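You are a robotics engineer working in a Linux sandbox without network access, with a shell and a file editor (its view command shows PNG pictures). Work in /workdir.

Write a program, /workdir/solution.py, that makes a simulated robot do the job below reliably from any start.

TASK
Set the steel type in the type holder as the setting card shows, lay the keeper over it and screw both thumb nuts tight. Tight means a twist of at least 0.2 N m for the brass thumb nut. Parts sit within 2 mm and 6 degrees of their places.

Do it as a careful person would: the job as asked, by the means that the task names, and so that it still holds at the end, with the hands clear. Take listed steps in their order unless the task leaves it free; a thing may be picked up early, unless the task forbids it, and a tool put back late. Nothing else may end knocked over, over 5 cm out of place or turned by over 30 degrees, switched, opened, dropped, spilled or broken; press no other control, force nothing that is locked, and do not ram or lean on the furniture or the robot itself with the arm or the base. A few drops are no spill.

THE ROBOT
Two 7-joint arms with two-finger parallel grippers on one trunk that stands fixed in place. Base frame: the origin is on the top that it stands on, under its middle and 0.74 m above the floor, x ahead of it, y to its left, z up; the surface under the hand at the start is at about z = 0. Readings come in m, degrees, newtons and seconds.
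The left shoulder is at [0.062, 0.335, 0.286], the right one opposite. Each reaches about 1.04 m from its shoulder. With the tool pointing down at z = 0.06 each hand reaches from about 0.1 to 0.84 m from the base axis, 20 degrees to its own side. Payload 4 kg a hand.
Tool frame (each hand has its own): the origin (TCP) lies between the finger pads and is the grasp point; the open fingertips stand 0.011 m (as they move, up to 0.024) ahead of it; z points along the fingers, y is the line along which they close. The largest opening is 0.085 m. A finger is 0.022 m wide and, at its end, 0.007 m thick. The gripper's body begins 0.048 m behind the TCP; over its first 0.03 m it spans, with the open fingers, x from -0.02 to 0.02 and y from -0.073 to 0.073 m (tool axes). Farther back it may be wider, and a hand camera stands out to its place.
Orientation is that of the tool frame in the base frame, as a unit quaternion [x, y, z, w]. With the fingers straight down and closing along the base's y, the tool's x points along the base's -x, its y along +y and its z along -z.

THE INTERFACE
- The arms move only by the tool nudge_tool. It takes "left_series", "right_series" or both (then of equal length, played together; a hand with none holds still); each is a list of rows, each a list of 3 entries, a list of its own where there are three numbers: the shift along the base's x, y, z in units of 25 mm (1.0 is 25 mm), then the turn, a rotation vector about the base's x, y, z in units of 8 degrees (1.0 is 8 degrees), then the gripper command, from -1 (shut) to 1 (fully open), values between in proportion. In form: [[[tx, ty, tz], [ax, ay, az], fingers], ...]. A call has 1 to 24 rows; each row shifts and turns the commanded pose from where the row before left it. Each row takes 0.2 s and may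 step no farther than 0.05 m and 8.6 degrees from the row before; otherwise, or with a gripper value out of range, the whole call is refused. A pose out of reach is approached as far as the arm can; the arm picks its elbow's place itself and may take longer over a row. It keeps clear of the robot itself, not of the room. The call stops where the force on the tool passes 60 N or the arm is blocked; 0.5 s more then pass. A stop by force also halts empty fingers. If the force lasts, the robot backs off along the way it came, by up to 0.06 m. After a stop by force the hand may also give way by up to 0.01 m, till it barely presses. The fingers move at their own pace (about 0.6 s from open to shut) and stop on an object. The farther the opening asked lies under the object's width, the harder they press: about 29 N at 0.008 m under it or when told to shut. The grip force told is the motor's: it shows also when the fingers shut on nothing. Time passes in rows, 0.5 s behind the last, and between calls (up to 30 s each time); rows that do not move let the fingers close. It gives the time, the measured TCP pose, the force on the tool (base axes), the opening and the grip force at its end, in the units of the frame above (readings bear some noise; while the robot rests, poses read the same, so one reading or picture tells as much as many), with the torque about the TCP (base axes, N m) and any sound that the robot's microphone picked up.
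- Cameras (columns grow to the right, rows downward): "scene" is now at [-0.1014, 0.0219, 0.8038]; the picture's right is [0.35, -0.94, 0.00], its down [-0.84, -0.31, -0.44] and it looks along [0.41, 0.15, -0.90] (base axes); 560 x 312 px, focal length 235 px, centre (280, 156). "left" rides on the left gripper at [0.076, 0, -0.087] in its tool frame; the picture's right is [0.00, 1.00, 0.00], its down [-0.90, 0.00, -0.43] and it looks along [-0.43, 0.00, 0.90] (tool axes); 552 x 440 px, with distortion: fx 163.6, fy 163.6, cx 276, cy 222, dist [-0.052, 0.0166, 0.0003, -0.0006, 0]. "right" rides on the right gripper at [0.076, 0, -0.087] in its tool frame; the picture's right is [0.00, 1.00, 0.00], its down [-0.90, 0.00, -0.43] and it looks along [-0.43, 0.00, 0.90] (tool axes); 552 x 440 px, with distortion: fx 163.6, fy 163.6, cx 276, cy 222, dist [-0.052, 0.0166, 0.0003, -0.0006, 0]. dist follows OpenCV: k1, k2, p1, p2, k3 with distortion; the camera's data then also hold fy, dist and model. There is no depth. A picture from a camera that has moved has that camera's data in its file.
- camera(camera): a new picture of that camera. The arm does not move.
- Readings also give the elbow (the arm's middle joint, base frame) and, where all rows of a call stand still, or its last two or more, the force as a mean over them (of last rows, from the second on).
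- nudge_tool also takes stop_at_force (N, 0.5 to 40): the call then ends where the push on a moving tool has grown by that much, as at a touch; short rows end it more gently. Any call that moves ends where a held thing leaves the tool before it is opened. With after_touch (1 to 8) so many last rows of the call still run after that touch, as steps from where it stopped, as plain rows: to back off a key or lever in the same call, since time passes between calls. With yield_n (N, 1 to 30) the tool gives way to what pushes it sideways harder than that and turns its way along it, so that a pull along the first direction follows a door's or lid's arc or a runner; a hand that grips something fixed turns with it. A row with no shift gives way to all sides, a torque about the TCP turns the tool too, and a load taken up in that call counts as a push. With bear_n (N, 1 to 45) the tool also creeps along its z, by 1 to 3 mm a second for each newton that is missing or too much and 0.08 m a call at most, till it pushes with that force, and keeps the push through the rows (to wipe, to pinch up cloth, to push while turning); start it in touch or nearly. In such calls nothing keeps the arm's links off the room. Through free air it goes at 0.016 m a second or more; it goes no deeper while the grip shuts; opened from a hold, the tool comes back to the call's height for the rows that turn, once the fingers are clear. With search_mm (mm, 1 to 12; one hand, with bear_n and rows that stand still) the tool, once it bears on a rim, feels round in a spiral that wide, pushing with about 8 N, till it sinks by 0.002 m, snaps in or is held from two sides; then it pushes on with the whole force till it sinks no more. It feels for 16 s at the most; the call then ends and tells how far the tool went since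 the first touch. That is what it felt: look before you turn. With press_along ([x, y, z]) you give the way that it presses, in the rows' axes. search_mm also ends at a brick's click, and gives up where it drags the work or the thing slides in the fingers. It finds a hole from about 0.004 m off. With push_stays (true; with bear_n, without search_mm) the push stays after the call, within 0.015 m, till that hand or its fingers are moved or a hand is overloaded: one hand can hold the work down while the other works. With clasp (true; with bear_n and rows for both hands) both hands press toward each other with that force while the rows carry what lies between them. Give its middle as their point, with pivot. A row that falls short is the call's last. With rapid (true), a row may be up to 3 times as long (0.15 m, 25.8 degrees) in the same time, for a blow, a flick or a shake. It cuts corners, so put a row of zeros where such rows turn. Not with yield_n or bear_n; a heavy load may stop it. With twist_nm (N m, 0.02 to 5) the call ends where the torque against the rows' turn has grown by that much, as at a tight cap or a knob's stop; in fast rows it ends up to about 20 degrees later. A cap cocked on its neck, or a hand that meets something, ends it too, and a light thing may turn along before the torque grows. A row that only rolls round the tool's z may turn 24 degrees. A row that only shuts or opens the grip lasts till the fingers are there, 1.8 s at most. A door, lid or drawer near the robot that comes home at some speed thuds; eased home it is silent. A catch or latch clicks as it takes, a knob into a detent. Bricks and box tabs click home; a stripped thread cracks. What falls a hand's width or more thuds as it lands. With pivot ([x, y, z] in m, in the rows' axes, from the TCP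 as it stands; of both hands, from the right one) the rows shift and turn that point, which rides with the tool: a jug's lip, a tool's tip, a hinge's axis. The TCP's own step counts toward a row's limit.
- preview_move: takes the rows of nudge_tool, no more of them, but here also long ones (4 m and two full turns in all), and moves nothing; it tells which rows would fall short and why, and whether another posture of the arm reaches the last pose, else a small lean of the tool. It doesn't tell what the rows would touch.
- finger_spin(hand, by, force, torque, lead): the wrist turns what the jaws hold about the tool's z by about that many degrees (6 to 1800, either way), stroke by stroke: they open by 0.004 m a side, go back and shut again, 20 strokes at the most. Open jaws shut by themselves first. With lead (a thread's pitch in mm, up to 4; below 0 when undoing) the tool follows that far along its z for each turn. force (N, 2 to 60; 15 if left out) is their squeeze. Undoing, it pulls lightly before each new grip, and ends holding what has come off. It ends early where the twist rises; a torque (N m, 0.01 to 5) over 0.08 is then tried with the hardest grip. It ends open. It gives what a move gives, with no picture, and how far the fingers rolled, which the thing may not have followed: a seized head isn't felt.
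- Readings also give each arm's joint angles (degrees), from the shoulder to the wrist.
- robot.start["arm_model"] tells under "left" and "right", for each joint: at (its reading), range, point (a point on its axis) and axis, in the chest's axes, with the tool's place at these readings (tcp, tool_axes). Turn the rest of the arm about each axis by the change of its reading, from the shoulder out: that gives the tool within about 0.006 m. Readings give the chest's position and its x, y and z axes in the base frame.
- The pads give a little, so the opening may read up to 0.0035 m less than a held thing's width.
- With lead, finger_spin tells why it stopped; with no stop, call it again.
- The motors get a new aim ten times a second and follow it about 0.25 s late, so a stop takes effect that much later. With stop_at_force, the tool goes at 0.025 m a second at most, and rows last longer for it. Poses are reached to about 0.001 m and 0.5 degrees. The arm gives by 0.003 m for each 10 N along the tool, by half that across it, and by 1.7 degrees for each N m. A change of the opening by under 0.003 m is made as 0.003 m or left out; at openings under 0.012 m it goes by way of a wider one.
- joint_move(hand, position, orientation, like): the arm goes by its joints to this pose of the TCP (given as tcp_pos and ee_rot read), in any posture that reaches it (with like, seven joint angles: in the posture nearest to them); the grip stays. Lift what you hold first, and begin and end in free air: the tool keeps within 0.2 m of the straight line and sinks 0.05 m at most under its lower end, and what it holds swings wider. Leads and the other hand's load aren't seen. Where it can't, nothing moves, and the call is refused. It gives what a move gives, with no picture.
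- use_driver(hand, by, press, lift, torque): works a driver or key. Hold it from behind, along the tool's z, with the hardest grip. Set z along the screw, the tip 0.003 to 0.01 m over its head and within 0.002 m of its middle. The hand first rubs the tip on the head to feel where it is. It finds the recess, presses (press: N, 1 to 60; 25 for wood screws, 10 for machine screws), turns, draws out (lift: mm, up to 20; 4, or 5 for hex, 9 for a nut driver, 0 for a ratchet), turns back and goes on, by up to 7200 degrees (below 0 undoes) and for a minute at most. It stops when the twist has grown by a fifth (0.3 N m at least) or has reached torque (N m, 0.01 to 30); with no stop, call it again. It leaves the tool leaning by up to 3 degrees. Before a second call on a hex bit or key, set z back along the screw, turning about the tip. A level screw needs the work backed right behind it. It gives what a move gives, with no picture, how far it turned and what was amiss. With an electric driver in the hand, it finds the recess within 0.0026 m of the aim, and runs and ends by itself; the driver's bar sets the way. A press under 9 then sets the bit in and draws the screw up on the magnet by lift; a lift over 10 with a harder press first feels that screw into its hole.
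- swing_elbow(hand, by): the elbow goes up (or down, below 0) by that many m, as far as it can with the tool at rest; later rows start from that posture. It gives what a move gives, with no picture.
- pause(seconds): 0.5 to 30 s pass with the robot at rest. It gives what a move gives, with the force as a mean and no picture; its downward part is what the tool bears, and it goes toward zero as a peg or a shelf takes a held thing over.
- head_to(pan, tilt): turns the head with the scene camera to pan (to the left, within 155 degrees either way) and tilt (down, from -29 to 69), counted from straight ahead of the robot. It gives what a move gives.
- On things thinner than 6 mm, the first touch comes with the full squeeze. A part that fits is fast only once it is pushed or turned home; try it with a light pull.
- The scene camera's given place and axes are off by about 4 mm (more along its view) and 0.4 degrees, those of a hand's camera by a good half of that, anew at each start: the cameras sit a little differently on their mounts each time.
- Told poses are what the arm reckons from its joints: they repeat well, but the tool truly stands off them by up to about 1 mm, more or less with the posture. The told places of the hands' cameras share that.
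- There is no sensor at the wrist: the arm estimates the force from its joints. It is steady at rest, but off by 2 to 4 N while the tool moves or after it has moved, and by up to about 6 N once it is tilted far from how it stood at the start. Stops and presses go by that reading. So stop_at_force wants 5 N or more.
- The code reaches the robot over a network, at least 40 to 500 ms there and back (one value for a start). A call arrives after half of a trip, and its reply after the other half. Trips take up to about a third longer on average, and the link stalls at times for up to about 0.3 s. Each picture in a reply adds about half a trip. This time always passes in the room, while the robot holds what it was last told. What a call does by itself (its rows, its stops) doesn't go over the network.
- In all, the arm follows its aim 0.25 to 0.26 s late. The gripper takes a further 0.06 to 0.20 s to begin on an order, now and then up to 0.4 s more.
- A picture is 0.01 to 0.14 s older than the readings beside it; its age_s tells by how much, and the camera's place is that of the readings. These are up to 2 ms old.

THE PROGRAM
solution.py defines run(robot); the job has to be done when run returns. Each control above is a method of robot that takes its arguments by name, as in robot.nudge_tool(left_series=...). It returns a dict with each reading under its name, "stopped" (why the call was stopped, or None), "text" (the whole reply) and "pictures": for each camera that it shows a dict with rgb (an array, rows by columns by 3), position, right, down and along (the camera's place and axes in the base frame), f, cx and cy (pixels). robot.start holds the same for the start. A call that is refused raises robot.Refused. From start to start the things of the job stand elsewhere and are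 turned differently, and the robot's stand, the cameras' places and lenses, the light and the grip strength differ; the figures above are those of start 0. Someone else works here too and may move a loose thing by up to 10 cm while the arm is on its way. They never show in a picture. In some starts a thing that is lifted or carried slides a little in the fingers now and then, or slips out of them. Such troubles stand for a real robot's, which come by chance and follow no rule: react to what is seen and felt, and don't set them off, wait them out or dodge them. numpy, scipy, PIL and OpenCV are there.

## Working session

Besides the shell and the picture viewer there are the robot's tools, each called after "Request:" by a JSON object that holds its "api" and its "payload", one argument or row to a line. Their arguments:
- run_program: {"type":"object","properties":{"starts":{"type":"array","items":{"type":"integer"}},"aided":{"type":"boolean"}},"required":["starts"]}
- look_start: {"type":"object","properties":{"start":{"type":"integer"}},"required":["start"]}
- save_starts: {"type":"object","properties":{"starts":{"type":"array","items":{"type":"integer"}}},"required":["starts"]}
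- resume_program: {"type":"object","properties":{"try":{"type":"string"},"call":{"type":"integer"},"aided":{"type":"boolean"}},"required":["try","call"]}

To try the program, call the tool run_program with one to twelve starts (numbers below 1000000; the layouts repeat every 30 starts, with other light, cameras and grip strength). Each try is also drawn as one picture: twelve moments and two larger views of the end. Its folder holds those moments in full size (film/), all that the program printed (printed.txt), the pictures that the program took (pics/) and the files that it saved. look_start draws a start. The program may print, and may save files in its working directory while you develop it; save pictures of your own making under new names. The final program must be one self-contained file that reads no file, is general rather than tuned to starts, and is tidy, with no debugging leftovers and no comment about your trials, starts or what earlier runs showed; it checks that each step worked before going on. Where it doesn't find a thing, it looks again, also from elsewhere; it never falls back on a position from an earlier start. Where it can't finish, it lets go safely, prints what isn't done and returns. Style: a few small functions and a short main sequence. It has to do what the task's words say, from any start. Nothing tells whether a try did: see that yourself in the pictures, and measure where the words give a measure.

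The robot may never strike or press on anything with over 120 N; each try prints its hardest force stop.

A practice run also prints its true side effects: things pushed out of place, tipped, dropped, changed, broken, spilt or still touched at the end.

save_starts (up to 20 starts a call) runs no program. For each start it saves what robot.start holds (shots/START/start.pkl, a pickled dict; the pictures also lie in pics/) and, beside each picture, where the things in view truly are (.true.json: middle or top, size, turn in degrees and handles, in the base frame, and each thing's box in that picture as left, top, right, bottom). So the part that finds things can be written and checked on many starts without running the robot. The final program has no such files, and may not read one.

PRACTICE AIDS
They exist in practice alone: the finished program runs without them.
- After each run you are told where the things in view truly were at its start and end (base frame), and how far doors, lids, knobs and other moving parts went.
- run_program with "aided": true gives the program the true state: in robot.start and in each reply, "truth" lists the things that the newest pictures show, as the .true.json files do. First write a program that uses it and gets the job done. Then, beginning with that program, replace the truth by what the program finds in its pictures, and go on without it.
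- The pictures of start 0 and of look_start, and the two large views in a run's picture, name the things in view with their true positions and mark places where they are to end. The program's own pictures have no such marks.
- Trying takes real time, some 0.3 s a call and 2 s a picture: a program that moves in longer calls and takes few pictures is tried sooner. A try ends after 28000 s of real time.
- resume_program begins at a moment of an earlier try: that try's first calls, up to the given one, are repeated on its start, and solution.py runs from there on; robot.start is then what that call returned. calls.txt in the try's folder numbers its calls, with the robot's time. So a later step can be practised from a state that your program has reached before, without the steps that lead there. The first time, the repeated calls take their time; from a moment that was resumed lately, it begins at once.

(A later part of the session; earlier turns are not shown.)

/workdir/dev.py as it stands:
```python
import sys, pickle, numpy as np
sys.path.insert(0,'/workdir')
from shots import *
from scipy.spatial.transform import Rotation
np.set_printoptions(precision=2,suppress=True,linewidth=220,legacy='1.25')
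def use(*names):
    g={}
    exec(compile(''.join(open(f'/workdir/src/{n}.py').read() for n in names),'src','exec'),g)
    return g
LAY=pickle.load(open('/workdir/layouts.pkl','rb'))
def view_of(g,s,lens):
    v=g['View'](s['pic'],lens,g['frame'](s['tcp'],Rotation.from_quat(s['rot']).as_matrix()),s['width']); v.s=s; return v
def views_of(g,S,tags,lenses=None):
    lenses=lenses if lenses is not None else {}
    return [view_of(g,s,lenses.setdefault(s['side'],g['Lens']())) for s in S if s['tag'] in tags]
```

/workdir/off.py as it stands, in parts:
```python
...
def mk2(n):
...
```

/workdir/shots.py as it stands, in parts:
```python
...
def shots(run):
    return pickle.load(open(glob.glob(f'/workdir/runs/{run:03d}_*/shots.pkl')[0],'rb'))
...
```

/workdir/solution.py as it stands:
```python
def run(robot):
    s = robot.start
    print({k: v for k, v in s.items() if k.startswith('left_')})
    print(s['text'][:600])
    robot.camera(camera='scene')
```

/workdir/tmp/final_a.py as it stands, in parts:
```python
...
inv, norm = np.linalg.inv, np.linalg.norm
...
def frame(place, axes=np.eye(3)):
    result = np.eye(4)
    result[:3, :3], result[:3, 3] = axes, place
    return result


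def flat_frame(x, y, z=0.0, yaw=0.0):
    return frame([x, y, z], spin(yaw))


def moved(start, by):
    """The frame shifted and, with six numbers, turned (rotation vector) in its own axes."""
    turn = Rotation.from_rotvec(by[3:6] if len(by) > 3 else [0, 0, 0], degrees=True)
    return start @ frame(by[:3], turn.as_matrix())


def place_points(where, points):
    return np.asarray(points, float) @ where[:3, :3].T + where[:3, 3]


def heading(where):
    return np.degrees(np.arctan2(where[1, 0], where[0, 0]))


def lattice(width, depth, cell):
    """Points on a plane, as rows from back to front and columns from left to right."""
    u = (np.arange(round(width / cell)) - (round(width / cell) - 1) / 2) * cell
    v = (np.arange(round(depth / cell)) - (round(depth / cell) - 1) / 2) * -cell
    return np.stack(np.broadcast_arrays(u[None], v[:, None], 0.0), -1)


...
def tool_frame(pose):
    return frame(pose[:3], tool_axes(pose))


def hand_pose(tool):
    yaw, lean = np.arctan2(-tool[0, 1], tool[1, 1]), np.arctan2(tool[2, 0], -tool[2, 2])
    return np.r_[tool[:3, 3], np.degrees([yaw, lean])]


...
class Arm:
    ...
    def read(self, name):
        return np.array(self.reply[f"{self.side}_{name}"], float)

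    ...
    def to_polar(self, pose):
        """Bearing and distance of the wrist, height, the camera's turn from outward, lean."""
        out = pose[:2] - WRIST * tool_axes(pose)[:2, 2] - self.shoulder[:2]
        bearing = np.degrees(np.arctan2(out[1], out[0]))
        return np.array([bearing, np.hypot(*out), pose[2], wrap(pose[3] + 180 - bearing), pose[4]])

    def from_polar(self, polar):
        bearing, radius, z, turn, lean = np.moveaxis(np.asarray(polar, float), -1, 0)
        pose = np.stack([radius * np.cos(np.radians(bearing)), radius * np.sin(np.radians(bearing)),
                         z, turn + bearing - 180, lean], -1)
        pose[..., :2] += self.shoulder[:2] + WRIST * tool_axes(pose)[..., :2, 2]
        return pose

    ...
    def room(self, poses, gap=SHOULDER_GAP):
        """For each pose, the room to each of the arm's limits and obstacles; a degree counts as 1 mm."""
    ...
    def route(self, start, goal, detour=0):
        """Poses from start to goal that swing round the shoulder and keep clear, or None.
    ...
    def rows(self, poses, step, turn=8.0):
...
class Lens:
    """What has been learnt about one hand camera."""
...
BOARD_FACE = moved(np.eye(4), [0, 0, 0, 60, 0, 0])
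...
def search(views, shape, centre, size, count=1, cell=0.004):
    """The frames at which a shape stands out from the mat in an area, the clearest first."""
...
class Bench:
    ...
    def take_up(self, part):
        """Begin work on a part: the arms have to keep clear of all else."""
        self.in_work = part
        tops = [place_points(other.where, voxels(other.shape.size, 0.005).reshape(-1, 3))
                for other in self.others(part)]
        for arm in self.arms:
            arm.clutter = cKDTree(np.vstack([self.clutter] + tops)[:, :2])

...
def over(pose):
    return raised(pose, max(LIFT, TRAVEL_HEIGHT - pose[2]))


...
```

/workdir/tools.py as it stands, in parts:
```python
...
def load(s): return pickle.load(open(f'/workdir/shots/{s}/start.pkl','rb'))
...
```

```bash
cd /workdir && cp tmp/final_a.py solution.py && cat > tmp/c4.py <<'EOF'
from off import *
b,line=mk2(24)
found=[flat_frame(.396,-.236,0,-88),flat_frame(.396,.274,0,-100)]
face=lattice(.42,.3,.01).reshape(-1,3)+[0,.15,0]
for a in b.arms: a.boards=cKDTree(np.vstack([place_points(c@BOARD_FACE,face) for c in found]))
nut=b.nuts[0]
nut.where=moved(flat_frame(.1861,-.5143,0.016,0),[0,0,0,180,0,0])
b.take_up(nut)
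arm=b.arms[0]
P=hand_pose(frame([0.5366, 0.1466, 0.3322],Rotation.from_quat([0.87, -0.488, 0.056, 0.031]).as_matrix())); print(P, arm.to_polar(P))
for yaw in range(30,110,6):
 for lean in (40,48,56):
    pick=[.19,-.5,.02,yaw,lean]
    home=arm.from_polar([75.0*arm.sign,.42,.31,0,0]); arm.aim=tool_frame(home)
    arm.reply=dict(arm.reply); arm.reply[arm.side+'_joint angles']=[-75,15,0,88,0,77,0]
    there=arm.route(arm.pose,over(np.array(pick)),0)
    if there is None: continue
    dense=np.vstack([np.linspace(p,q,8) for p,q in zip(there,there[1:])])
    d=norm(dense[:,:3]-P[:3],axis=1); e=norm(dense[:,:3]-[.379,-.375,.233],axis=1)
    print(pick,len(there),len(arm.rows(there,.045)),'nearest',d.min().round(3),e.min().round(3),dense[d.argmin()].round(2),'room',arm.room(there)[:,8].min().round(3),arm.room(dense)[:,8].min().round(3))
    if d.min()<.02 and e.min()<.06: print(np.c_[there,arm.room(there)[:,8]].round(3)[18:])
EOF
./py tmp/c4.py 2>&1 | head -150
```

```text
[  0.54   0.15   0.33 121.42   7.34] [-18.17   0.48   0.33 -40.41   7.34]
[0.19, -0.5, 0.02, 30, 40] 45 61 nearest 0.07 0.028 [   0.53    0.14    0.4  -177.03   14.38] room 0.022 0.021
[0.19, -0.5, 0.02, 30, 48] 48 56 nearest 0.092 0.178 [   0.53    0.15    0.42 -295.8   -19.77] room inf inf
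[0.19, -0.5, 0.02, 30, 56] 49 57 nearest 0.092 0.189 [   0.52    0.15    0.42 -295.78  -16.89] room 0.075 0.075
[0.19, -0.5, 0.02, 36, 40] 51 63 nearest 0.021 0.101 [   0.52    0.15    0.34 -134.01    5.14] room 0.013 0.01
[0.19, -0.5, 0.02, 36, 48] 48 53 nearest 0.095 0.184 [   0.51    0.15    0.42 -292.79  -19.56] room inf inf
[0.19, -0.5, 0.02, 36, 56] 49 52 nearest 0.096 0.194 [   0.51    0.15    0.42 -291.85  -16.89] room 0.087 0.087
[0.19, -0.5, 0.02, 42, 40] 51 63 nearest 0.027 0.102 [   0.51    0.15    0.34 -133.41    5.14] room 0.012 0.01
[0.19, -0.5, 0.02, 42, 48] 51 63 nearest 0.013 0.076 [   0.53    0.15    0.33 -138.4     9.63] room 0.005 0.004
[0.19, -0.5, 0.02, 42, 56] 49 49 nearest 0.101 0.2 [   0.49    0.15    0.42 -288.82  -16.65] room inf inf
[0.19, -0.5, 0.02, 48, 40] 52 54 nearest 0.033 0.105 [   0.5     0.15    0.34 -132.72    5.11] room 0.012 0.012
[0.19, -0.5, 0.02, 48, 48] 51 56 nearest 0.02 0.079 [   0.52    0.15    0.33 -137.62    9.63] room 0.003 0.001
[0.19, -0.5, 0.02, 48, 56] 49 49 nearest 0.109 0.205 [   0.48    0.16    0.42 -284.87  -16.65] room inf inf
[0.19, -0.5, 0.02, 54, 40] 51 51 nearest 0.039 0.108 [   0.5     0.15    0.34 -132.28    5.11] room 0.015 0.015
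[0.19, -0.5, 0.02, 54, 48] 50 54 nearest 0.027 0.084 [   0.51    0.15    0.33 -136.93    9.63] room 0.003 0.001
[0.19, -0.5, 0.02, 54, 56] 41 54 nearest 0.08 0.054 [   0.52    0.14    0.41 -223.61    6.52] room 0.107 0.107
[0.19, -0.5, 0.02, 60, 40] 37 48 nearest 0.011 0.063 [   0.53    0.15    0.33 -239.51    2.86] room 0.004 0.004
[0.19, -0.5, 0.02, 60, 48] 37 48 nearest 0.005 0.06 [   0.53    0.15    0.33 -237.99    7.48] room 0.004 0.003
[[   0.5     0.34    0.36 -211.34    0.92    0.09]
 [   0.52    0.3     0.36 -216.67    2.23    0.07]
 [   0.53    0.27    0.35 -222.      3.55    0.06]
 [   0.53    0.23    0.35 -227.33    4.86    0.06]
 [   0.53    0.19    0.34 -232.66    6.17    0.05]
 [   0.53    0.15    0.34 -237.99    7.48    0.05]
 [   0.53    0.11    0.33 -243.32    8.79    0.04]
 [   0.52    0.07    0.32 -248.65   10.11    0.04]
 [   0.52    0.01    0.3  -253.32   13.55    0.03]
 [   0.51   -0.05    0.28 -257.99   17.      0.  ]
 [   0.5    -0.11    0.27 -262.65   20.44    0.  ]
 [   0.48   -0.17    0.25 -267.32   23.89    0.01]
 [   0.46   -0.22    0.23 -271.99   27.33    0.01]
 [   0.43   -0.28    0.21 -276.66   30.78    0.03]
 [   0.39   -0.33    0.19 -281.33   34.22    0.05]
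 [   0.35   -0.38    0.17 -286.     37.67    0.07]
 [   0.3    -0.42    0.15 -290.66   41.11    0.1 ]
 [   0.25   -0.46    0.13 -295.33   44.55     inf]
 [   0.19   -0.5     0.11 -300.     48.       inf]]
[0.19, -0.5, 0.02, 60, 56] 37 48 nearest 0.006 0.057 [   0.54    0.14    0.34 -237.23   12.2 ] room 0.003 0.001
[[   0.51    0.34    0.36 -211.34    4.76    0.08]
 [   0.53    0.3     0.36 -216.67    6.3     0.07]
 [   0.53    0.26    0.35 -222.      7.83    0.06]
 [   0.54    0.22    0.35 -227.33    9.36    0.06]
 [   0.54    0.18    0.34 -232.66   10.89    0.05]
 [   0.54    0.14    0.34 -237.99   12.42    0.05]
 [   0.53    0.1     0.33 -243.32   13.95    0.04]
 [   0.52    0.05    0.32 -248.65   15.48    0.04]
 [   0.52   -0.      0.3  -253.32   19.16    0.02]
 [   0.52   -0.06    0.28 -257.99   22.85    0.  ]
 [   0.5    -0.12    0.27 -262.65   26.53    0.  ]
 [   0.48   -0.18    0.25 -267.32   30.21    0.  ]
 [   0.46   -0.23    0.23 -271.99   33.9     0.01]
 [   0.43   -0.28    0.21 -276.66   37.58    0.03]
 [   0.39   -0.34    0.19 -281.33   41.27    0.05]
 [   0.35   -0.38    0.17 -286.     44.95    0.07]
 [   0.3    -0.43    0.15 -290.66   48.63    0.1 ]
 [   0.25   -0.47    0.13 -295.33   52.32     inf]
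 [   0.19   -0.5     0.11 -300.     56.       inf]]
[0.19, -0.5, 0.02, 66, 40] 38 49 nearest 0.02 0.064 [   0.52    0.15    0.33 -235.15    2.73] room 0.011 0.011
[0.19, -0.5, 0.02, 66, 48] 40 50 nearest 0.133 0.024 [   0.52    0.08    0.45 -238.08    7.82] room 0.036 0.035
[0.19, -0.5, 0.02, 66, 56] 39 54 nearest 0.133 0.022 [   0.52    0.08    0.45 -237.77    9.86] room 0.039 0.038
[0.19, -0.5, 0.02, 72, 40] 39 51 nearest 0.03 0.065 [   0.51    0.15    0.33 -230.76    2.59] room 0.018 0.018
[0.19, -0.5, 0.02, 72, 48] 39 54 nearest 0.134 0.026 [   0.51    0.08    0.44 -234.85    7.89] room 0.041 0.041
[0.19, -0.5, 0.02, 72, 56] 39 54 nearest 0.134 0.025 [   0.51    0.08    0.44 -235.02   10.11] room 0.044 0.044
[0.19, -0.5, 0.02, 78, 40] 40 52 nearest 0.038 0.067 [   0.5     0.15    0.34 -226.42    2.44] room 0.025 0.025
[0.19, -0.5, 0.02, 78, 48] 40 56 nearest 0.136 0.028 [   0.5     0.08    0.44 -231.36    7.89] room 0.047 0.046
[0.19, -0.5, 0.02, 78, 56] 40 56 nearest 0.137 0.028 [   0.5     0.07    0.44 -232.11   10.35] room 0.051 0.05
[0.19, -0.5, 0.02, 84, 40] 40 52 nearest 0.045 0.068 [   0.49    0.15    0.34 -222.12    2.3 ] room 0.03 0.029
[0.19, -0.5, 0.02, 84, 48] 40 56 nearest 0.139 0.03 [   0.5     0.07    0.44 -228.4     8.1 ] room 0.052 0.051
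[0.19, -0.5, 0.02, 84, 56] 39 54 nearest 0.14 0.031 [   0.49    0.07    0.44 -228.92   10.54] room 0.056 0.055
[0.19, -0.5, 0.02, 90, 40] 40 52 nearest 0.05 0.069 [   0.49    0.15    0.34 -217.87    2.16] room 0.035 0.034
[0.19, -0.5, 0.02, 90, 48] 40 56 nearest 0.142 0.032 [   0.49    0.07    0.44 -224.81    8.1 ] room 0.056 0.054
[0.19, -0.5, 0.02, 90, 56] 39 54 nearest 0.143 0.032 [   0.48    0.07    0.44 -225.24   10.54] room 0.06 0.059
[0.19, -0.5, 0.02, 96, 40] 40 52 nearest 0.054 0.069 [   0.48    0.15    0.34 -213.09    1.87] room 0.04 0.038
[0.19, -0.5, 0.02, 96, 48] 42 59 nearest 0.145 0.032 [   0.49    0.06    0.44 -221.21    8.1 ] room 0.057 0.057
[0.19, -0.5, 0.02, 96, 56] 41 57 nearest 0.147 0.033 [   0.48    0.06    0.44 -221.55   10.54] room 0.061 0.061
[0.19, -0.5, 0.02, 102, 40] 40 52 nearest 0.056 0.069 [   0.48    0.15    0.34 -208.94    1.73] room 0.045 0.043
[0.19, -0.5, 0.02, 102, 48] 42 59 nearest 0.149 0.032 [   0.48    0.07    0.44 -217.23    7.89] room 0.059 0.059
[0.19, -0.5, 0.02, 102, 56] 41 57 nearest 0.15 0.032 [   0.48    0.06    0.44 -217.86   10.54] room 0.063 0.063
[0.19, -0.5, 0.02, 108, 40] 40 52 nearest 0.058 0.068 [   0.48    0.15    0.34 -204.83    1.58] room 0.048 0.047
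[0.19, -0.5, 0.02, 108, 48] 42 59 nearest 0.152 0.03 [   0.48    0.07    0.45 -213.38    7.68] room 0.06 0.06
[0.19, -0.5, 0.02, 108, 56] 41 57 nearest 0.154 0.03 [   0.48    0.06    0.44 -213.78   10.23] room 0.063 0.063
```

```bash
cd /workdir && for s in 312 328; do echo "== $s"; grep -E "spin|wrung|tighten|TROUBLE|felt to|STOP|== call.*nut" runs/053_start$s/log.txt | awk '/== call.*nut/{p=1} p' | cut -c1-250 | head -75; done
```

```text
== 312
[756s 599] == call 573 nut ('right', 'pick', array([  0.3 ,   0.2 ,   0.03, 162.  ,   0.  ]), 'place', array([  0.24,   0.23,   0.08, -27.98,  -0.  ]), 'goal', [244.9, 234.7, 53.3], 'cost', 1, 'of', 180, 'q', [67, 47, 3, 72, -2, 61, -82])
[787s 631]     # 599 nudge_tool STOP stopped in row 6 (right hand): the force on the tool changed by as much as was asked; the commanded pose now l
[789s 634]     # 600 nudge_tool STOP stopped in row 3 (right hand): the force on the tool changed by as much as was asked; the commanded pose now l
[789s 634]   felt to 49.1 F [ 0.1 -1.2  1.3]
[853s 717]     # 601 spin [245.8, 235.5, 74.8] 0.0421 ['fingers rolled: 990.0']
[925s 803]     # 602 spin [245.5, 235.3, 71.3] 0.0421 ['fingers rolled: 900.0']
[1010s 907]     # 603 finger_spin STOP the twist at the wrist rose to the torque asked for
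[1010s 907]     # 603 spin [246.0, 235.7, 69.7] 0.0417 ['fingers rolled: 651.0', 'stopped: the twist at the wrist rose to the torque asked for']
[1034s 932]   wrung
[1080s 993]     # 614 spin [246.0, 235.2, 69.5] 0.0421 ['fingers rolled: 360.0']
[1138s 1065]     # 615 finger_spin STOP the twist at the wrist rose to the torque asked for
[1138s 1065]     # 615 spin [245.0, 235.5, 67.2] 0.0417 ['fingers rolled: 260.0', 'stopped: the twist at the wrist rose to the torque asked for']
[1160s 1090]   wrung
[1197s 1144]     # 625 spin [245.7, 235.3, 69.7] 0.0421 ['fingers rolled: 360.0']
[1271s 1242]     # 626 spin [245.8, 236.0, 66.0] 0.0417 ['fingers rolled: 360.0']
[1271s 1242]   tighten False 66.0
[1337s 1336]     # 627 spin [246.3, 238.1, 67.7] 0.0417 ['fingers rolled: -690.0']
[1414s 1438]     # 628 spin [245.9, 235.3, 70.6] 0.0417 ['fingers rolled: -720.0']
[1486s 1522]     # 629 spin [246.2, 236.1, 73.4] 0.0417 ['fingers rolled: -720.0']
[1557s 1599]     # 630 spin [245.7, 235.5, 76.5] 0.0417 ['fingers rolled: -720.0']
[1631s 1677]     # 631 spin [245.1, 235.8, 80.9] 0.0417 ['fingers rolled: -720.0']
[1710s 1753]     # 632 spin [245.5, 236.1, 84.1] 0.0417 ['fingers rolled: -720.0']
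[1760s 1802]     # 633 finger_spin STOP it turns too hard, or the strokes slip, at about 0.27 N m
[1760s 1802]     # 633 spin [245.9, 236.0, 88.9] 0.0413 ['fingers rolled: -303.0', 'stopped: it turns too hard, or the strokes slip, at about 0.27 N m']
[1763s 1804]     # 634 finger_spin STOP the jaws are shut, and hold nothing
[1763s 1804]     # 634 spin [245.8, 236.0, 88.9] 0.0 ['fingers rolled: 0.0']
[1763s 1804] TROUBLE a thumb nut does not come tight call 634
[1821s 1855] == call 669 nut ('right', 'pick', array([ 0.25,  0.24,  0.08, -1.05,  0.  ]), 'place', array([ 0.25,  0.24,  0.08, -1.05, -0.  ]), 'goal', [245.3, 235.8, 48.5], 'cost', 20, 'of', 16, 'q', [57, 51, -32, 66, 26, 69, 91])
[1896s 1934]     # 681 spin [245.2, 235.2, 74.5] 0.0417 ['fingers rolled: 1010.0']
[1968s 2007]     # 682 spin [245.5, 235.1, 70.8] 0.0417 ['fingers rolled: 900.0']
[2007s 2047]     # 683 finger_spin STOP the twist at the wrist rose to the torque asked for
[2007s 2047]     # 683 spin [245.2, 235.5, 69.3] 0.0417 ['fingers rolled: 255.0', 'stopped: the twist at the wrist rose to the torque asked for']
[2029s 2072]   wrung
[2066s 2117]     # 693 spin [244.5, 236.4, 70.3] 0.0417 ['fingers rolled: 360.0']
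[2103s 2159]     # 694 finger_spin STOP the twist at the wrist rose to the torque asked for
[2103s 2159]     # 694 spin [245.8, 235.7, 70.3] 0.0417 ['fingers rolled: 155.0', 'stopped: the twist at the wrist rose to the torque asked for']
[2126s 2186]   wrung
[2156s 2230]     # 704 spin [245.4, 235.7, 70.0] 0.0417 ['fingers rolled: 360.0']
[2186s 2267]     # 705 finger_spin STOP the twist at the wrist rose to the torque asked for
[2186s 2267]     # 705 spin [245.2, 235.6, 69.7] 0.0417 ['fingers rolled: 164.0', 'stopped: the twist at the wrist rose to the torque asked for']
[2211s 2295]   wrung
[2249s 2347]     # 716 spin [243.1, 236.7, 69.3] 0.0417 ['fingers rolled: 360.0']
[2249s 2347]   tighten False 69.3
[2317s 2439]     # 717 spin [245.3, 237.0, 73.3] 0.0421 ['fingers rolled: -820.0']
[2388s 2540]     # 718 spin [244.6, 235.6, 76.4] 0.0421 ['fingers rolled: -720.0']
[2459s 2637]     # 719 spin [244.8, 236.2, 79.5] 0.0421 ['fingers rolled: -720.0']
[2531s 2732]     # 720 spin [245.3, 236.3, 83.3] 0.0421 ['fingers rolled: -720.0']
[2608s 2817]     # 721 finger_spin STOP the grip shut on nothing
[2608s 2817]     # 721 spin [245.3, 235.6, 88.5] 0.0 ['fingers rolled: -552.0']
[2608s 2817] TROUBLE a thumb nut does not come tight call 721
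[2665s 2869] == call 756 nut ('right', 'pick', array([  0.24,   0.24,   0.08, -13.08,   0.  ]), 'place', array([  0.24,   0.24,   0.08, -13.08,  -0.  ]), 'goal', [244.6, 235.7, 48.6], 'cost', 20, 'of', 20, 'q', [58, 50, -29, 66, 23, 69, 80])
[2741s 2952]     # 768 spin [245.5, 235.8, 72.9] 0.0417 ['fingers rolled: 1000.0']
[2813s 3030]     # 769 spin [244.3, 235.7, 69.4] 0.0413 ['fingers rolled: 900.0']
[2852s 3074]     # 770 finger_spin STOP the twist at the wrist rose to the torque asked for
[2852s 3074]     # 770 spin [244.5, 235.6, 67.3] 0.0417 ['fingers rolled: 255.0', 'stopped: the twist at the wrist rose to the torque asked for']
[2875s 3099]   wrung
[2887s 3114]     # 780 finger_spin STOP the twist at the wrist rose to the torque asked for
[2887s 3114]     # 780 spin [242.9, 236.8, 69.4] 0.0417 ['fingers rolled: 11.0', 'stopped: the twist at the wrist rose to the torque asked for']
[2887s 3114]   tighten True 69.4
[2919s 3140] == call 808 nut ('right', 'pick', array([   0.29,   -0.12,    0.03, -162.  ,    0.  ]), 'place', array([  0.24,   0.02,   0.08, -31.9 ,  -0.  ]), 'goal', [244.9, 24.7, 53.3], 'cost', 3, 'of', 520, 'q', [28, 21, -19, 126, 12, 34, -38])
[2956s 3177]     # 838 nudge_tool STOP stopped in row 6 (right hand): the force on the tool changed by as much as was asked; the commanded pose now l
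[2957s 3179]     # 839 nudge_tool STOP stopped in row 3 (right hand): the force on the tool changed by as much as was asked; the commanded pose now l
[2957s 3179]   felt to 48.5 F [ 0.6 -1.6  2.8]
[3022s 3262]     # 840 spin [245.4, 23.5, 73.9] 0.0421 ['fingers rolled: 1010.0']
[3093s 3351]     # 841 spin [245.1, 23.6, 71.2] 0.0421 ['fingers rolled: 900.0']
[3136s 3413]     # 842 spin [245.6, 23.5, 70.3] 0.0421 ['fingers rolled: 360.0']
[3179s 3470]     # 843 spin [244.7, 23.3, 70.6] 0.0421 ['fingers rolled: 360.0']
[3228s 3535]     # 844 finger_spin STOP the twist at the wrist rose to the torque asked for
[3228s 3535]     # 844 spin [244.3, 22.8, 70.6] 0.0421 ['fingers rolled: 239.0', 'stopped: the twist at the wrist rose to the torque asked for']
[3249s 3564]   wrung
[3263s 3582]     # 854 finger_spin STOP the twist at the wrist rose to the torque asked for
[3263s 3582]     # 854 spin [244.7, 23.9, 70.1] 0.0417 ['fingers rolled: 25.0', 'stopped: the twist at the wrist rose to the torque asked for']
[3263s 3582]   tighten True 70.1
== 328
[588s 469] == call 491 nut ('right', 'pick', array([  0.33,  -0.01,   0.03, -54.  ,   0.  ]), 'place', array([  0.3 ,   0.29,   0.08, -24.08,  -0.  ]), 'goal', [295.5, 285.2, 52.9], 'cost', 0, 'of', 244, 'q', [28, 34, -33, 106, 25, 47, 52])
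[615s 496]     # 516 nudge_tool STOP stopped in row 6 (right hand): the force on the tool changed by as much as was asked; the commanded pose now l
[616s 498]   felt to 48.9 F [-1.1 -1.2  7.6]
[681s 581]     # 518 spin [295.6, 285.4, 73.8] 0.042 ['fingers rolled: 980.0']
[753s 661]     # 519 spin [295.5, 285.3, 70.7] 0.042 ['fingers rolled: 900.0']
[792s 706]     # 520 finger_spin STOP the twist at the wrist rose to the torque asked for
[792s 706]     # 520 spin [295.5, 285.6, 70.4] 0.0417 ['fingers rolled: 284.0', 'stopped: the twist at the wrist rose to the torque asked for']
[814s 731]   wrung
[826s 746]     # 530 finger_spin STOP the twist at the wrist rose to the torque asked for
[826s 746]     # 530 spin [294.1, 286.2, 68.8] 0.042 ['fingers rolled: 1.0', 'stopped: the twist at the wrist rose to the torque asked for']
[826s 746]   tighten True 68.8
[852s 763] == call 543 nut ('left', 'pick', array([  0.35,   0.4 ,   0.03, 108.  ,   0.  ]), 'place', array([   0.3 ,    0.08,    0.08, -142.08,   -0.  ]), 'goal', [295.2, 75.2, 52.9], 'cost', 6, 'of', 258, 'q', [-44, 24, -38, 128, 25, 36, 60])
[880s 789]     # 569 nudge_tool STOP stopped in row 5 (left hand): the force on the tool changed by as much as was asked; the commanded pose now li
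[881s 790]     # 570 nudge_tool STOP stopped in row 4 (left hand): the force on the tool changed by as much as was asked; the commanded pose now li
[881s 790]   felt to 52.5 F [0.8 1.1 0.1]
[890s 803]     # 571 nudge_tool STOP stopped in row 2 (left hand): it sank and bears again, or is held from two sides; the commanded pose is now th
[955s 878]     # 572 spin [294.4, 74.3, 74.2] 0.0417 ['fingers rolled: 1030.0']
[1027s 963]     # 573 spin [294.6, 74.4, 72.0] 0.0417 ['fingers rolled: 900.0']
[1065s 1006]     # 574 finger_spin STOP the twist at the wrist rose to the torque asked for
[1065s 1006]     # 574 spin [293.8, 74.2, 71.4] 0.042 ['fingers rolled: 255.0', 'stopped: the twist at the wrist rose to the torque asked for']
[1087s 1032]   wrung
[1124s 1085]     # 584 spin [293.6, 73.9, 72.7] 0.0417 ['fingers rolled: 360.0']
[1184s 1166]     # 585 finger_spin STOP the twist at the wrist rose to the torque asked for
[1184s 1166]     # 585 spin [292.9, 73.4, 74.3] 0.042 ['fingers rolled: 323.0', 'stopped: the twist at the wrist rose to the torque asked for']
[1206s 1194]   wrung
[1246s 1248]     # 595 finger_spin STOP the twist at the wrist rose to the torque asked for
[1246s 1248]     # 595 spin [293.0, 73.9, 71.8] 0.0417 ['fingers rolled: 312.0', 'stopped: the twist at the wrist rose to the torque asked for']
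[1267s 1276]   wrung
[1279s 1292]     # 605 finger_spin STOP the twist at the wrist rose to the torque asked for
[1279s 1292]     # 605 spin [291.5, 72.8, 71.0] 0.0417 ['fingers rolled: 1.0', 'stopped: the twist at the wrist rose to the torque asked for']
[1279s 1292]   tighten False 71.0
[1363s 1425]     # 606 spin [292.9, 73.6, 74.3] 0.042 ['fingers rolled: -748.0']
[1440s 1519]     # 607 spin [293.6, 74.0, 77.7] 0.0417 ['fingers rolled: -840.0']
[1511s 1599]     # 608 spin [293.3, 74.1, 80.4] 0.0417 ['fingers rolled: -720.0']
[1580s 1668]     # 609 finger_spin STOP it has come off its thread and is still held
[1580s 1668]     # 609 spin [293.1, 73.5, 88.4] 0.0276 ['fingers rolled: -720.0']
[1580s 1668] TROUBLE a thumb nut does not come tight call 609
[1593s 1680]     # 620 nudge_tool STOP stopped in row 4 (left hand): the force on the tool changed by as much as was asked; the commanded pose now li
[1594s 1681]     # 621 nudge_tool STOP stopped in row 2 (left hand): the force on the tool changed by as much as was asked; the commanded pose now li
[1594s 1681]   felt to 5.9 F [-0.3  0.6 -1.6]
[1669s 1737] == call 662 nut ('right', 'pick', array([  0.19,   0.1 ,   0.03, 179.61,   0.  ]), 'place', array([  0.29,   0.08,   0.08, -30.43,  -0.  ]), 'goal', [292.2, 76.2, 52.9], 'cost', 0, 'of', 506, 'q', [75, 32, 2, 102, -2, 45, -72])
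[1700s 1764]     # 690 nudge_tool STOP stopped in row 5 (right hand): the force on the tool changed by as much as was asked; the commanded pose now l
[1701s 1766]     # 691 nudge_tool STOP stopped in row 4 (right hand): the force on the tool changed by as much as was asked; the commanded pose now l
[1702s 1768]     # 692 nudge_tool STOP stopped in row 4 (right hand): the force on the tool changed by as much as was asked; the commanded pose now l
[1702s 1768]   felt to 51.8 F [ 0.8  1.2 -0.7]
[1785s 1872]     # 694 spin [295.6, 71.6, 71.7] 0.0411 ['fingers rolled: 1020.0']
[1857s 1959]     # 695 spin [295.8, 71.9, 70.0] 0.0417 ['fingers rolled: 900.0']
[1895s 2002]     # 696 finger_spin STOP the twist at the wrist rose to the torque asked for
[1895s 2002]     # 696 spin [295.6, 71.6, 69.2] 0.0417 ['fingers rolled: 255.0', 'stopped: the twist at the wrist rose to the torque asked for']
[1917s 2026]   wrung
[1962s 2087]     # 706 finger_spin STOP the twist at the wrist rose to the torque asked for
[1962s 2087]     # 706 spin [294.2, 71.5, 67.0] 0.0423 ['fingers rolled: 318.0', 'stopped: the twist at the wrist rose to the torque asked for']
[1984s 2115]   wrung
[1996s 2132]     # 716 finger_spin STOP the twist at the wrist rose to the torque asked for
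[1996s 2132]     # 716 spin [294.8, 72.0, 68.8] 0.0417 ['fingers rolled: 2.0', 'stopped: the twist at the wrist rose to the torque asked for']
[1996s 2132]   tighten True 68.8
```

```bash
cd /workdir && cat > tmp/b2.py <<'EOF'
from off import *
import sys
import pickle, glob, os
for run in sys.argv[1:]:
  for d in sorted(glob.glob(run)):
    if not os.path.exists(d + '/shots.pkl'): continue
    S = pickle.load(open(d + '/shots.pkl', 'rb'))
    lens = dict(left=Lens(), right=Lens())
    V = [view_of(g, s, lens[s['side']]) for s in S if s['tag'].startswith('survey')]
    truth = {t['name']: t for s in S[:40][::-1] for t in s['truth'] if 'leaflet' in t['name'] and 'holder' in t['name'] or t['name'] == 'setting card'}
    if not V or not truth: continue
    found = search(V, BOARD, MIDDLE, (0.75, 1.8), 2)
    out = []
    for n, t in truth.items():
        c = [place_points(w, [0, .0965, 0])[:2] - t['centre'][:2] for w in found]
        i = int(np.argmin([norm(x) for x in c])); out.append((n[:7], (c[i] * 1000).round().tolist(), round(heading(found[i]) - t['yaw'])))
    print(d[5:], len(V), len(found), out, '<<<<' if len(found) < 2 or max(norm(o[1]) for o in out) > 20 else '', flush=True)
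EOF
time ./py tmp/b2.py 'runs/053_start*' 'runs/044_start*' 2>&1 | tail -30; nproc
```

```text
053_start312 2 2 [('setting', [0.0, 9.0], 1), ('type ho', [-1.0, -7.0], 0)] 
053_start313 2 2 [('setting', [0.0, 1.0], 0), ('type ho', [1.0, -47.0], 3)] <<<<
053_start315 2 2 [('type ho', [-4.0, -3.0], 0), ('setting', [-6.0, 20.0], 0)] <<<<
053_start321 2 2 [('setting', [-2.0, 6.0], 0), ('type ho', [-3.0, -1.0], -1)] 
053_start322 2 2 [('setting', [0.0, 1.0], 0)] 
053_start323 2 2 [('setting', [2.0, 5.0], 0), ('type ho', [-2.0, 6.0], 0)] 
053_start324 2 2 [('setting', [-3.0, 1.0], 0), ('type ho', [-1.0, -4.0], -1)] 
053_start327 2 2 [('setting', [-5.0, -4.0], 1), ('type ho', [-3.0, -12.0], 1)] 
053_start328 2 2 [('setting', [-3.0, 3.0], 2), ('type ho', [-4.0, 7.0], 0)] 
053_start329 2 2 [('setting', [-2.0, 7.0], 1), ('type ho', [-3.0, -3.0], -1)] 
053_start356 2 2 [('setting', [-3.0, 8.0], 1), ('type ho', [-3.0, -6.0], -1)] 
044_start130 2 2 [('setting', [-4.0, 3.0], -1), ('type ho', [-2.0, -7.0], 0)] 
044_start132 2 2 [('setting', [0.0, 13.0], 1), ('type ho', [0.0, -3.0], 0)] 
044_start134 2 2 [('setting', [-2.0, -0.0], 0), ('type ho', [1.0, -7.0], -1)] 
044_start136 2 2 [('setting', [-0.0, 2.0], 0), ('type ho', [-1.0, -4.0], 0)] 
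044_start137 2 2 [('setting', [-4.0, 4.0], 0), ('type ho', [-4.0, -2.0], -1)] 
044_start138 2 2 [('setting', [2.0, 5.0], 0), ('type ho', [1.0, -10.0], -1)] 
044_start139 2 2 [('setting', [-1.0, 10.0], 1), ('type ho', [0.0, -3.0], 0)] 
044_start140 2 2 [('setting', [-5.0, 1.0], 1)] 
044_start146 2 2 [('setting', [-3.0, 8.0], 1), ('type ho', [-3.0, -6.0], -1)] 
044_start161 2 2 [('setting', [-7.0, 4.0], 0), ('type ho', [-3.0, 2.0], 0)] 
044_start176 2 2 [('type ho', [1.0, -6.0], -1), ('setting', [-3.0, -0.0], 1)] 
044_start183 2 2 [('type ho', [-2.0, -10.0], 0), ('setting', [2.0, -0.0], -1)] 
2
real	0m11.612s
user	0m9.707s
sys	0m1.047s
```

```bash
cd /workdir && cat src/nuttest.py; cat src/probe.py; ls runs | tail -40; grep -n -B1 -A12 "def tighten" src_v3/job.py src_v5/job.py | head -90
```

```text
def choose_type(bench): pass
def set_line(bench): pass
hook('spin_nut', lambda r, arm, by: say('   spun', r, [k for k in arm.reply if not k.startswith(('left_', 'right_'))]))

SHOULDER_BULGE = 0.0
def run(robot):
    b = Bench(robot); out = []; rng = np.random.default_rng(int(robot.start['left_tcp_pos'][0] * 1e4))
    for arm in b.arms: arm.rise_to(0.31, 0.04)
    for arm in b.arms: arm.park()
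    for arm, other in (b.arms, b.arms[::-1]):
        print(other.side, 'parked', other.read('joint angles'), other.read('elbow'))
        s = -arm.sign
        arm.travel(arm.from_polar(arm.to_polar(np.array([0.33, s * 0.12, 0.12, 0, 0])) * [1, 1, 1, 0, 1]))
        n = 0
        while n < 350:
            pose = np.array([rng.uniform(.08, .36), s * rng.uniform(.08, .55), rng.choice([.05, .11, .2]), rng.uniform(-180, 180), rng.uniform(-36, 36)])
            room = arm.room(pose)[0]
            if np.delete(room, 7).min() < 0.003 or not -0.02 < room[7] < 0.06: continue
            way = arm.route(arm.pose, pose)
            if way is None: continue
            way = way[np.unique(np.linspace(0, len(way) - 1, 12).round().astype(int))]
            try: text = robot.preview_move(**{f"{arm.side}_series": arm.rows(way, 10.0, 360.0)})['text']
            except robot.Refused: continue
            out.append((arm.side, pose, way, text)); n += 1
        arm.park()
    pickle.dump(out, open('probe.pkl', 'wb'))
044_start139
044_start140
044_start146
044_start161
044_start176
044_start183
045_start137
046_start210
046_start211
046_start212
046_start213
046_start214
046_start215
046_start216
046_start217
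046_start218
046_start219
046_start220
046_start221
047_start212
048_start212
049_start212
050_start214
051_start215
052_start219
053_start312
053_start313
053_start315
053_start321
053_start322
053_start323
053_start324
053_start325
053_start327
053_start328
053_start329
053_start356
054_start324
055_start324
056_start324
src_v3/job.py-89-
src_v3/job.py:90:def tighten(arm):
src_v3/job.py-91-    """Spin the nut in the fingers down its stud; returns whether it came tight on the keeper."""
src_v3/job.py-92-    seated, roll = raised(arm.pose, NUT_SEATED - arm.load_height), arm.roll
src_v3/job.py-93-    arm.part = None
src_v3/job.py-94-    for _ in range(6):
src_v3/job.py-95-        turns = (arm.pose[2] - seated[2]) * 1000 / THREAD_PITCH
src_v3/job.py-96-        stopped = spin_nut(arm, min(1800, 360 * turns + 240) if turns > 0.1 else 720)
src_v3/job.py-97-        above = arm.pose[2] - seated[2]
src_v3/job.py-98-        if stopped and above > 0.0055:
src_v3/job.py-99-            return False
src_v3/job.py-100-        if (stopped or above < 0) and resists_twist(arm, seated, roll):
src_v3/job.py-101-            return True
src_v3/job.py-102-    return False
--
src_v5/job.py-92-
src_v5/job.py:93:def tighten(arm):
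src_v5/job.py-94-    """Spin the nut in the fingers down its stud; returns whether it came tight on the keeper."""
src_v5/job.py-95-    to_go, roll, wrung = arm.load_height - NUT_SEATED, arm.roll, False
src_v5/job.py-96-    seated, arm.part = raised(arm.pose, arm.tool[2, 3] - arm.pose[2] - to_go), None
src_v5/job.py-97-    for _ in range(10):
src_v5/job.py-98-        turned_by, stopped = spin_nut(arm, 1080 if to_go > 0.001 else 360)
src_v5/job.py-99-        to_go -= turned_by / 360 * THREAD_PITCH / 1000
src_v5/job.py-100-        if (stopped and to_go > 0.004) or to_go < -0.005:
src_v5/job.py-101-            break
src_v5/job.py-102-        if stopped and wrung and turned_by < 45:
src_v5/job.py-103-            return True
src_v5/job.py-104-        wrung = stopped
src_v5/job.py-105-        if stopped:
```

```bash
cd /workdir && for d in runs/047* runs/048* runs/049* runs/050* runs/051* runs/052*; do echo "== $d"; head -c 1500 $d/printed.txt; done; cat runs/047*/solution.py | tail -40
```

```text
== runs/047_start212
nut on keeper, keeper yaw: before (0.0, -90.0) after (-1.0, -90.0) torques [ 0.21  0.12  0.22  0.18  0.08  0.04  0.15  0.07  0.16  0.08  0.09  0.05
  0.03 -0.03]
nut on keeper, keeper yaw: before (169.0, -90.0) after (168.0, -90.0) torques [ 0.08  0.14  0.2   0.21  0.18  0.16  0.26  0.06  0.2   0.08 -0.07  0.02
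  0.19  0.11]
== runs/048_start212
zero 0.18000000000000002 43.5
nut on keeper, keeper yaw: before (0.0, -90.0) after (-3.0, -90.0) torques [ 0.057 -0.027  0.027  0.073  0.023  0.097  0.15   0.117 -0.037  0.13
  0.097  0.037 -0.07  -0.067]
zero 0.16333333333333333 44.4
nut on keeper, keeper yaw: before (169.0, -90.0) after (165.0, -90.0) torques [-0.03   0.08  -0.177 -0.1   -0.003 -0.053  0.087  0.127  0.18  -0.11
 -0.027  0.027  0.13   0.023]
== runs/049_start212
0.2 nut on keeper before 0.0 after 0.0 hand rolled -0.6 stopped in row 2 (right hand): the torque grew by the amount asked; the commanded pose is now the measured one
0.3 nut on keeper before 0.0 after -1.0 hand rolled -10.7 stopped in row 7 (right hand): the torque grew by the amount asked; the commanded pose is now the measured one
0.45 nut on keeper before -1.0 after -1.0 hand rolled -12.5 stopped in row 8 (right hand): the torque grew by the amount asked; the commanded pose is now the measured one
0.2 nut on keeper before 169.0 after 169.0 hand rolled -0.5 stopped in row 2 (right hand): the torque grew by the amount asked; the commanded pose is now the measured one
0.3 nut on keeper before 169.0 after 169.0 hand rolled -0.5 stopped in row 2 (right hand): the torque grew by the amount asked; the commanded pose is now the measured one
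0.45 nut on keeper before 169.0 after 168.0 hand rolled -13.1 stopped in row 8 (right hand): the torque grew by the amount asked; the commanded pose is now the measured one
== runs/050_start214
stopped in row 12 (left hand): the held thing left the tool; the commanded pose is now the 0.0 [0.299, 0.1483, 0.1132] 0.0281 [0.1687, -0.7355, 0.3111] []
== runs/051_start215
stopped in row 4 (right hand): the held thing left the tool; the commanded pose is now the 0.0853 [0.1689, 0.7361, 0.309] 0.0 [0.232, 0.3089, 0.1113] []
== runs/052_start219
stopped in row 4 (right hand): the held thing left the tool; the commanded pose is now the 0.0229 [0.1684, 0.7351, 0.3107] 0.0 [0.1586, 0.3696, 0.109] []
        print(f"Stopped: {trouble}. Not done: {', '.join(name for _, name in steps)}.")
    withdraw(bench)


def run(robot):
    np.set_printoptions(precision=3, suppress=True)
    bench = Bench(robot)

    def truth(arm):
        robot.pause(seconds=0.5)
        things = robot.camera(camera=arm.side)["truth"]
        return [t for t in things if "thumb nut" in t["name"]], [t for t in things if t["name"] == "type keeper"][0]

    nuts = [t for t in robot.camera(camera="scene")["truth"] if "thumb nut" in t["name"]]
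    for nut in nuts:
        part = Thing(NUT, flat_frame(*nut["centre"][:2], nut["centre"][2] - 0.008))
        ways = [(arm.margin([w.pick, over(w.pick), w.pick + [0, 0, 0, -40, 0]], 0.0), i, arm, w)
                for arm in bench.arms for i, w in enumerate(grips(part, [0]))]
        _, _, arm, way = max(ways, key=lambda w: w[0])
        bench.use(arm)
        arm.opening = 0.045
        arm.travel(over(way.pick))

        def relative():
            found, keeper = truth(arm)
            mine = min(found, key=lambda t: norm(np.subtract(t["centre"], nut["centre"])))
            return round(wrap(mine["yaw"] - keeper["yaw"]), 1), keeper["yaw"]

        before = relative()
        arm.steer(np.zeros(3), way.pick[:3], [0.02, 0.008, 0.0])
        arm.set_opening(0.0)
        zero, torques = arm.read("ft_torque")[2], []
        for _ in range(14):
            arm.play(arm.rows(arm.pose + [0, 0, 0, -0.4, 0], 1.0))
            torques.append(arm.read("ft_torque")[2] - zero)
            if abs(torques[-1]) > 0.3:
                break
        arm.set_opening(0.045)
        arm.rise_to(over(way.pick)[2])
        print("nut on keeper, keeper yaw: before", before, "after", relative(), "torques", np.array(torques))
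```

```bash
cd /workdir && cat > tmp/w1.py <<'EOF'
import glob, re, sys
from collections import Counter
tot=Counter()
for pat in sys.argv[1:]:
  for f in sorted(glob.glob(pat+'/log.txt')):
    seq=[]
    L=open(f).read().split('\n')
    for i,l in enumerate(L):
        m=re.search(r"spin \[.*?, ([\d.]+)\] ([\d.]+) \['fingers rolled: (-?[\d.]+)'(.*)",l)
        if m:
            seq.append(f"{float(m[3]):.0f}{'!' if 'stopped' in m[4] else ''}")
            if 'wrung' in L[i-1] or 'wrung' in L[i-2]: tot['ok' if 'stopped' in m[4] and float(m[3])<45 else 'late' if 'stopped' in m[4] else 'none']+=1
        elif 'wrung' in l: seq.append('W')
        elif ' tighten ' in l: seq.append('T|' if 'True' in l else 'F|')
    print(f[5:-8],' '.join(seq))
print(tot)
EOF
python3 tmp/w1.py 'runs/044_*' 'runs/053_*'
```

```text
044_start130 1000 900 339! W 15! T| 1030 900 230! W 1! T|
044_start132 990 900 245! W 1! T| 1030 900 230! W 1! T|
044_start134 990 900 284! W 1! T| 1030 900 233! W 1! T|
044_start136 990 900 270! W 2! T| 1010 900 279! W 2! T|
044_start137 990 900 270! W 1! T| 1030 900 219! W 1! T|
044_start138 950 920 307! W 360 17! W 42! T| 1030 910 230! W 2! T|
044_start139 1000 890 270! W 2! T| 1030 900 219! W 1! T|
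044_start140 970 910 271! W 0! T| 1030 900 233! W 0! T|
044_start146 990 900 330! W 1! T| 1010 900 285! W 2! T|
044_start161 970 900 296! W 2! T| 1000 900 244! W 2! T|
044_start176 990 900 244! W 2! T| 1010 900 245! W 0! T|
044_start183 1020 900 259! W 23! T| 870 900 405! W 178! W 59! W 305! W 214! W 172! W 2! T|
053_start312 990 900 651! W 360 260! W 360 360 F| -690 -720 -720 -720 -720 -720 -303! 0 1010 900 255! W 360 155! W 360 164! W 360 F| -820 -720 -720 -720 -552 1000 900 255! W 11! T| 1010 900 360 360 239! W 25! T|
053_start313 1030 910 230! W 2! T| 990 900 284! W 1! T|
053_start315 990 900 284! W 2! T| 1030 900 233! W 32! T|
053_start321 970 720 450! W 1! T| 1030 910 218! W 0! T|
053_start322 1030 900 248! W 2! T| 990 900 270! W 0! T|
053_start323 990 900 291! W 1! T| 1030 900 226! W 1! T|
053_start324 
053_start325 970 910 281! W 2! T| 1030 910 218! W 2! T|
053_start327 990 900 281! W 22! T| 1030 900 219! W 2! T|
053_start328 980 900 284! W 1! T| 1030 900 255! W 360 323! W 312! W 1! F| -748 -840 -720 -720 1020 900 255! W 318! W 2! T|
053_start329 970 910 284! W 2! T| 1030 900 230! W 2! T|
053_start356 990 900 270! W 2! T| 1010 900 245! W 2! T|
Counter({'ok': 47, 'none': 8, 'late': 7})
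```

```bash
cd /workdir && grep -c SOUND runs/053_start312/log.txt; grep SOUND runs/053_start312/log.txt | head; sed -n 603,616p runs/053_start312/calls.txt; cat > solution.py <<'EOF'
def run(robot):
    def truth():
        robot.pause(seconds=0.5)
        things = robot.camera(camera="right")["truth"]
        return [(t["name"][:12], t["centre"], t["yaw"]) for t in things if "thumb nut" in t["name"] and t["centre"][2] > .03 or t["name"] == "type keeper"]
    print(robot.start['right_tcp_pos'], truth())
    for force in (40, 15, 40, 15, 40, 15, 60, 25, 40):
        r = robot.finger_spin(hand='right', by=180, force=force, torque=0.25, lead=1.25)
        print(force, r['fingers rolled'], r['stopped'], r['right_tcp_pos'], r['right_joint angles'][6], truth())
EOF
```

```text
0
603 1009.8 s finger_spin
604 1015.4 s nudge_tool
605 1016.9 s nudge_tool
606 1018.0 s nudge_tool
607 1021.8 s nudge_tool
608 1022.7 s nudge_tool
609 1025.0 s nudge_tool
610 1026.3 s nudge_tool
611 1030.0 s nudge_tool
612 1031.5 s nudge_tool
613 1033.8 s nudge_tool
614 1079.8 s finger_spin
615 1137.5 s finger_spin
616 1142.0 s nudge_tool
```

Request:
{"api": "resume_program", "payload": {
  "try": "053_start312",
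  "call": 613,
  "aided": true
}}

```text
start 312: the program ran to its end; ended at 1297 s after 29 calls; force stops 0; side effects: none; picture: runs/057_start312/film.png
truly, at the start (base frame, m): figure seven type middle [0.176, 0.42, 0.025], turned -55.0 degrees; dash type middle [0.212, 0.367, 0.025], turned -55.0 degrees; letter k type middle [0.231, 0.341, 0.025], turned -55.0 degrees; figure two type middle [0.234, 0.441, 0.025], turned -55.0 degrees; letter p type middle [0.271, 0.388, 0.025], turned -55.0 degrees; figure three type middle [0.158, -0.122, 0.025], turned -73.0 degrees; figure five type middle [0.167, -0.153, 0.025], turned -73.0 degrees; letter l type middle [0.176, -0.183, 0.025], turned -73.0 degrees; figure seven type middle [0.21, -0.089, 0.025], turned -73.0 degrees; figure four type middle [0.229, -0.151, 0.025], turned -73.0 degrees; type keeper middle [0.395, 0.151, 0.02], turned -103.0 degrees; brass thumb nut middle [0.305, 0.199, 0.008], turned -79.0 degrees; brass thumb nut middle [0.289, -0.115, 0.008], turned -89.0 degrees; setting card middle [0.592, 0.328, 0.133], turned -89.0 degrees; figure one type middle [0.253, 0.415, 0.025], turned -55.0 degrees; type block middle [0.228, 0.398, 0.008], turned -55.0 degrees
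truly, at the end (base frame, m): figure seven type middle [0.245, 0.106, 0.027], turned -90.0 degrees; dash type middle [0.245, 0.122, 0.027], turned -90.0 degrees; letter k type middle [0.246, 0.202, 0.027], turned -90.0 degrees; figure two type middle [0.245, 0.138, 0.027], turned -91.0 degrees; letter p type middle [0.245, 0.058, 0.027], turned -90.0 degrees; figure three type middle [0.246, 0.17, 0.027], turned -90.0 degrees; figure five type middle [0.245, 0.154, 0.027], turned -90.0 degrees; figure seven type middle [0.246, 0.186, 0.027], turned -90.0 degrees; figure four type middle [0.245, 0.09, 0.027], turned -90.0 degrees; type keeper middle [0.245, 0.131, 0.039], turned -90.0 degrees; brass thumb nut middle [0.246, 0.236, 0.049], turned 77.0 degrees; brass thumb nut middle [0.289, -0.115, 0.008], turned -89.0 degrees; type holder middle [0.245, 0.13, 0.027], turned -90.0 degrees; letter e type middle [0.194, 0.394, 0.025], turned -55.0 degrees; type block middle [0.228, 0.397, 0.008], turned -55.0 degrees; keeper rest middle [0.395, 0.151, 0.009], turned -103.0 degrees
[0.2468, 0.2343, 0.0702] [('type keeper', [0.245, 0.131, 0.039], -90.0), ('brass thumb ', [0.245, 0.236, 0.049], 83.0)]
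40 180.0 None [0.245, 0.2357, 0.0694] -92.7 [('type keeper', [0.245, 0.131, 0.039], -90.0), ('brass thumb ', [0.245, 0.236, 0.049], 82.0)]
15 180.0 None [0.246, 0.2354, 0.0694] -150.3 [('type keeper', [0.245, 0.131, 0.039], -90.0), ('brass thumb ', [0.245, 0.236, 0.049], 81.0)]
40 180.0 None [0.246, 0.2359, 0.0695] -150.7 [('type keeper', [0.245, 0.131, 0.039], -90.0), ('brass thumb ', [0.245, 0.236, 0.049], 81.0)]
15 48.0 the twist at the wrist rose to the torque asked for [0.246, 0.2354, 0.0692] -41.9 [('type keeper', [0.245, 0.131, 0.039], -90.0), ('brass thumb ', [0.245, 0.236, 0.049], 80.0)]
40 180.0 None [0.2454, 0.2352, 0.0681] -48.3 [('type keeper', [0.245, 0.131, 0.039], -90.0), ('brass thumb ', [0.245, 0.236, 0.049], 79.0)]
15 180.0 None [0.2459, 0.2355, 0.0666] -70.6 [('type keeper', [0.245, 0.131, 0.039], -90.0), ('brass thumb ', [0.245, 0.236, 0.049], 79.0)]
60 180.0 None [0.2464, 0.2354, 0.0662] -93.8 [('type keeper', [0.245, 0.131, 0.039], -90.0), ('brass thumb ', [0.245, 0.236, 0.049], 78.0)]
25 180.0 None [0.2467, 0.2351, 0.0653] -98.7 [('type keeper', [0.245, 0.131, 0.039], -90.0), ('brass thumb ', [0.246, 0.236, 0.049], 77.0)]
40 180.0 None [0.2469, 0.234, 0.0667] -150.1 [('type keeper', [0.245, 0.131, 0.039], -90.0), ('brass thumb ', [0.246, 0.236, 0.049], 77.0)]
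```

```bash
cd /workdir && cp tmp/final_a.py solution.py; cat runs/*/log.txt | grep -oE "(finger_spin|nudge_tool|pause|swing_elbow|joint_move) STOP .*" | sed -E 's/row [0-9]+/row N/; s/(left|right) hand/X hand/; s/[0-9.]+ N/# N/' | cut -c1-130 | sort | uniq -c | sort -rn | head -30; grep -l "passed its limit" runs/0[2-5]*/log.txt | xargs grep -c "passed its limit"
```

```text
    599 nudge_tool STOP stopped in row N (X hand): the force on the tool changed by as much as was asked; the commanded pose now li
    560 nudge_tool STOP stopped in row N (X hand): the force on the tool changed by as much as was asked; the commanded pose now l
    339 finger_spin STOP the twist at the wrist rose to the torque asked for
    146 nudge_tool STOP stopped in row N (X hand): the torque grew by the amount asked; the commanded pose is now the measured one
     86 nudge_tool STOP stopped in row N (X hand): it sank and bears again, or is held from two sides; the commanded pose is now th
     74 nudge_tool STOP stopped in row N (X hand): it sank and bears again, or is held from two sides; the commanded pose is now t
     67 nudge_tool STOP stopped in row N (X hand): the held thing left the tool; the commanded pose is now the measured one
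     36 nudge_tool STOP stopped in row N (X hand): the force on the tool passed its limit at # N (the readings are from after the 
      8 nudge_tool STOP stopped in row N (X hand): the force on the tool changed by as much as was asked; the commanded pose now 
      4 nudge_tool STOP stopped in row N (X hand): the torque grew by the amount asked; the commanded pose is now the measured on
      4 finger_spin STOP the grip shut on nothing
      3 finger_spin STOP the jaws are shut, and hold nothing
      2 nudge_tool STOP stopped in row N (X hand): the force on the tool passed its limit at # N (the readings are from after the
      2 finger_spin STOP it has come off its thread and is still held
      1 nudge_tool STOP stopped in row N (X hand): the arm was blocked (hand on something outside); the commanded pose is now the m
      1 finger_spin STOP it turns too hard, or the strokes slip, at about # N m
runs/044_start137/log.txt:1
runs/053_start324/log.txt:37
```

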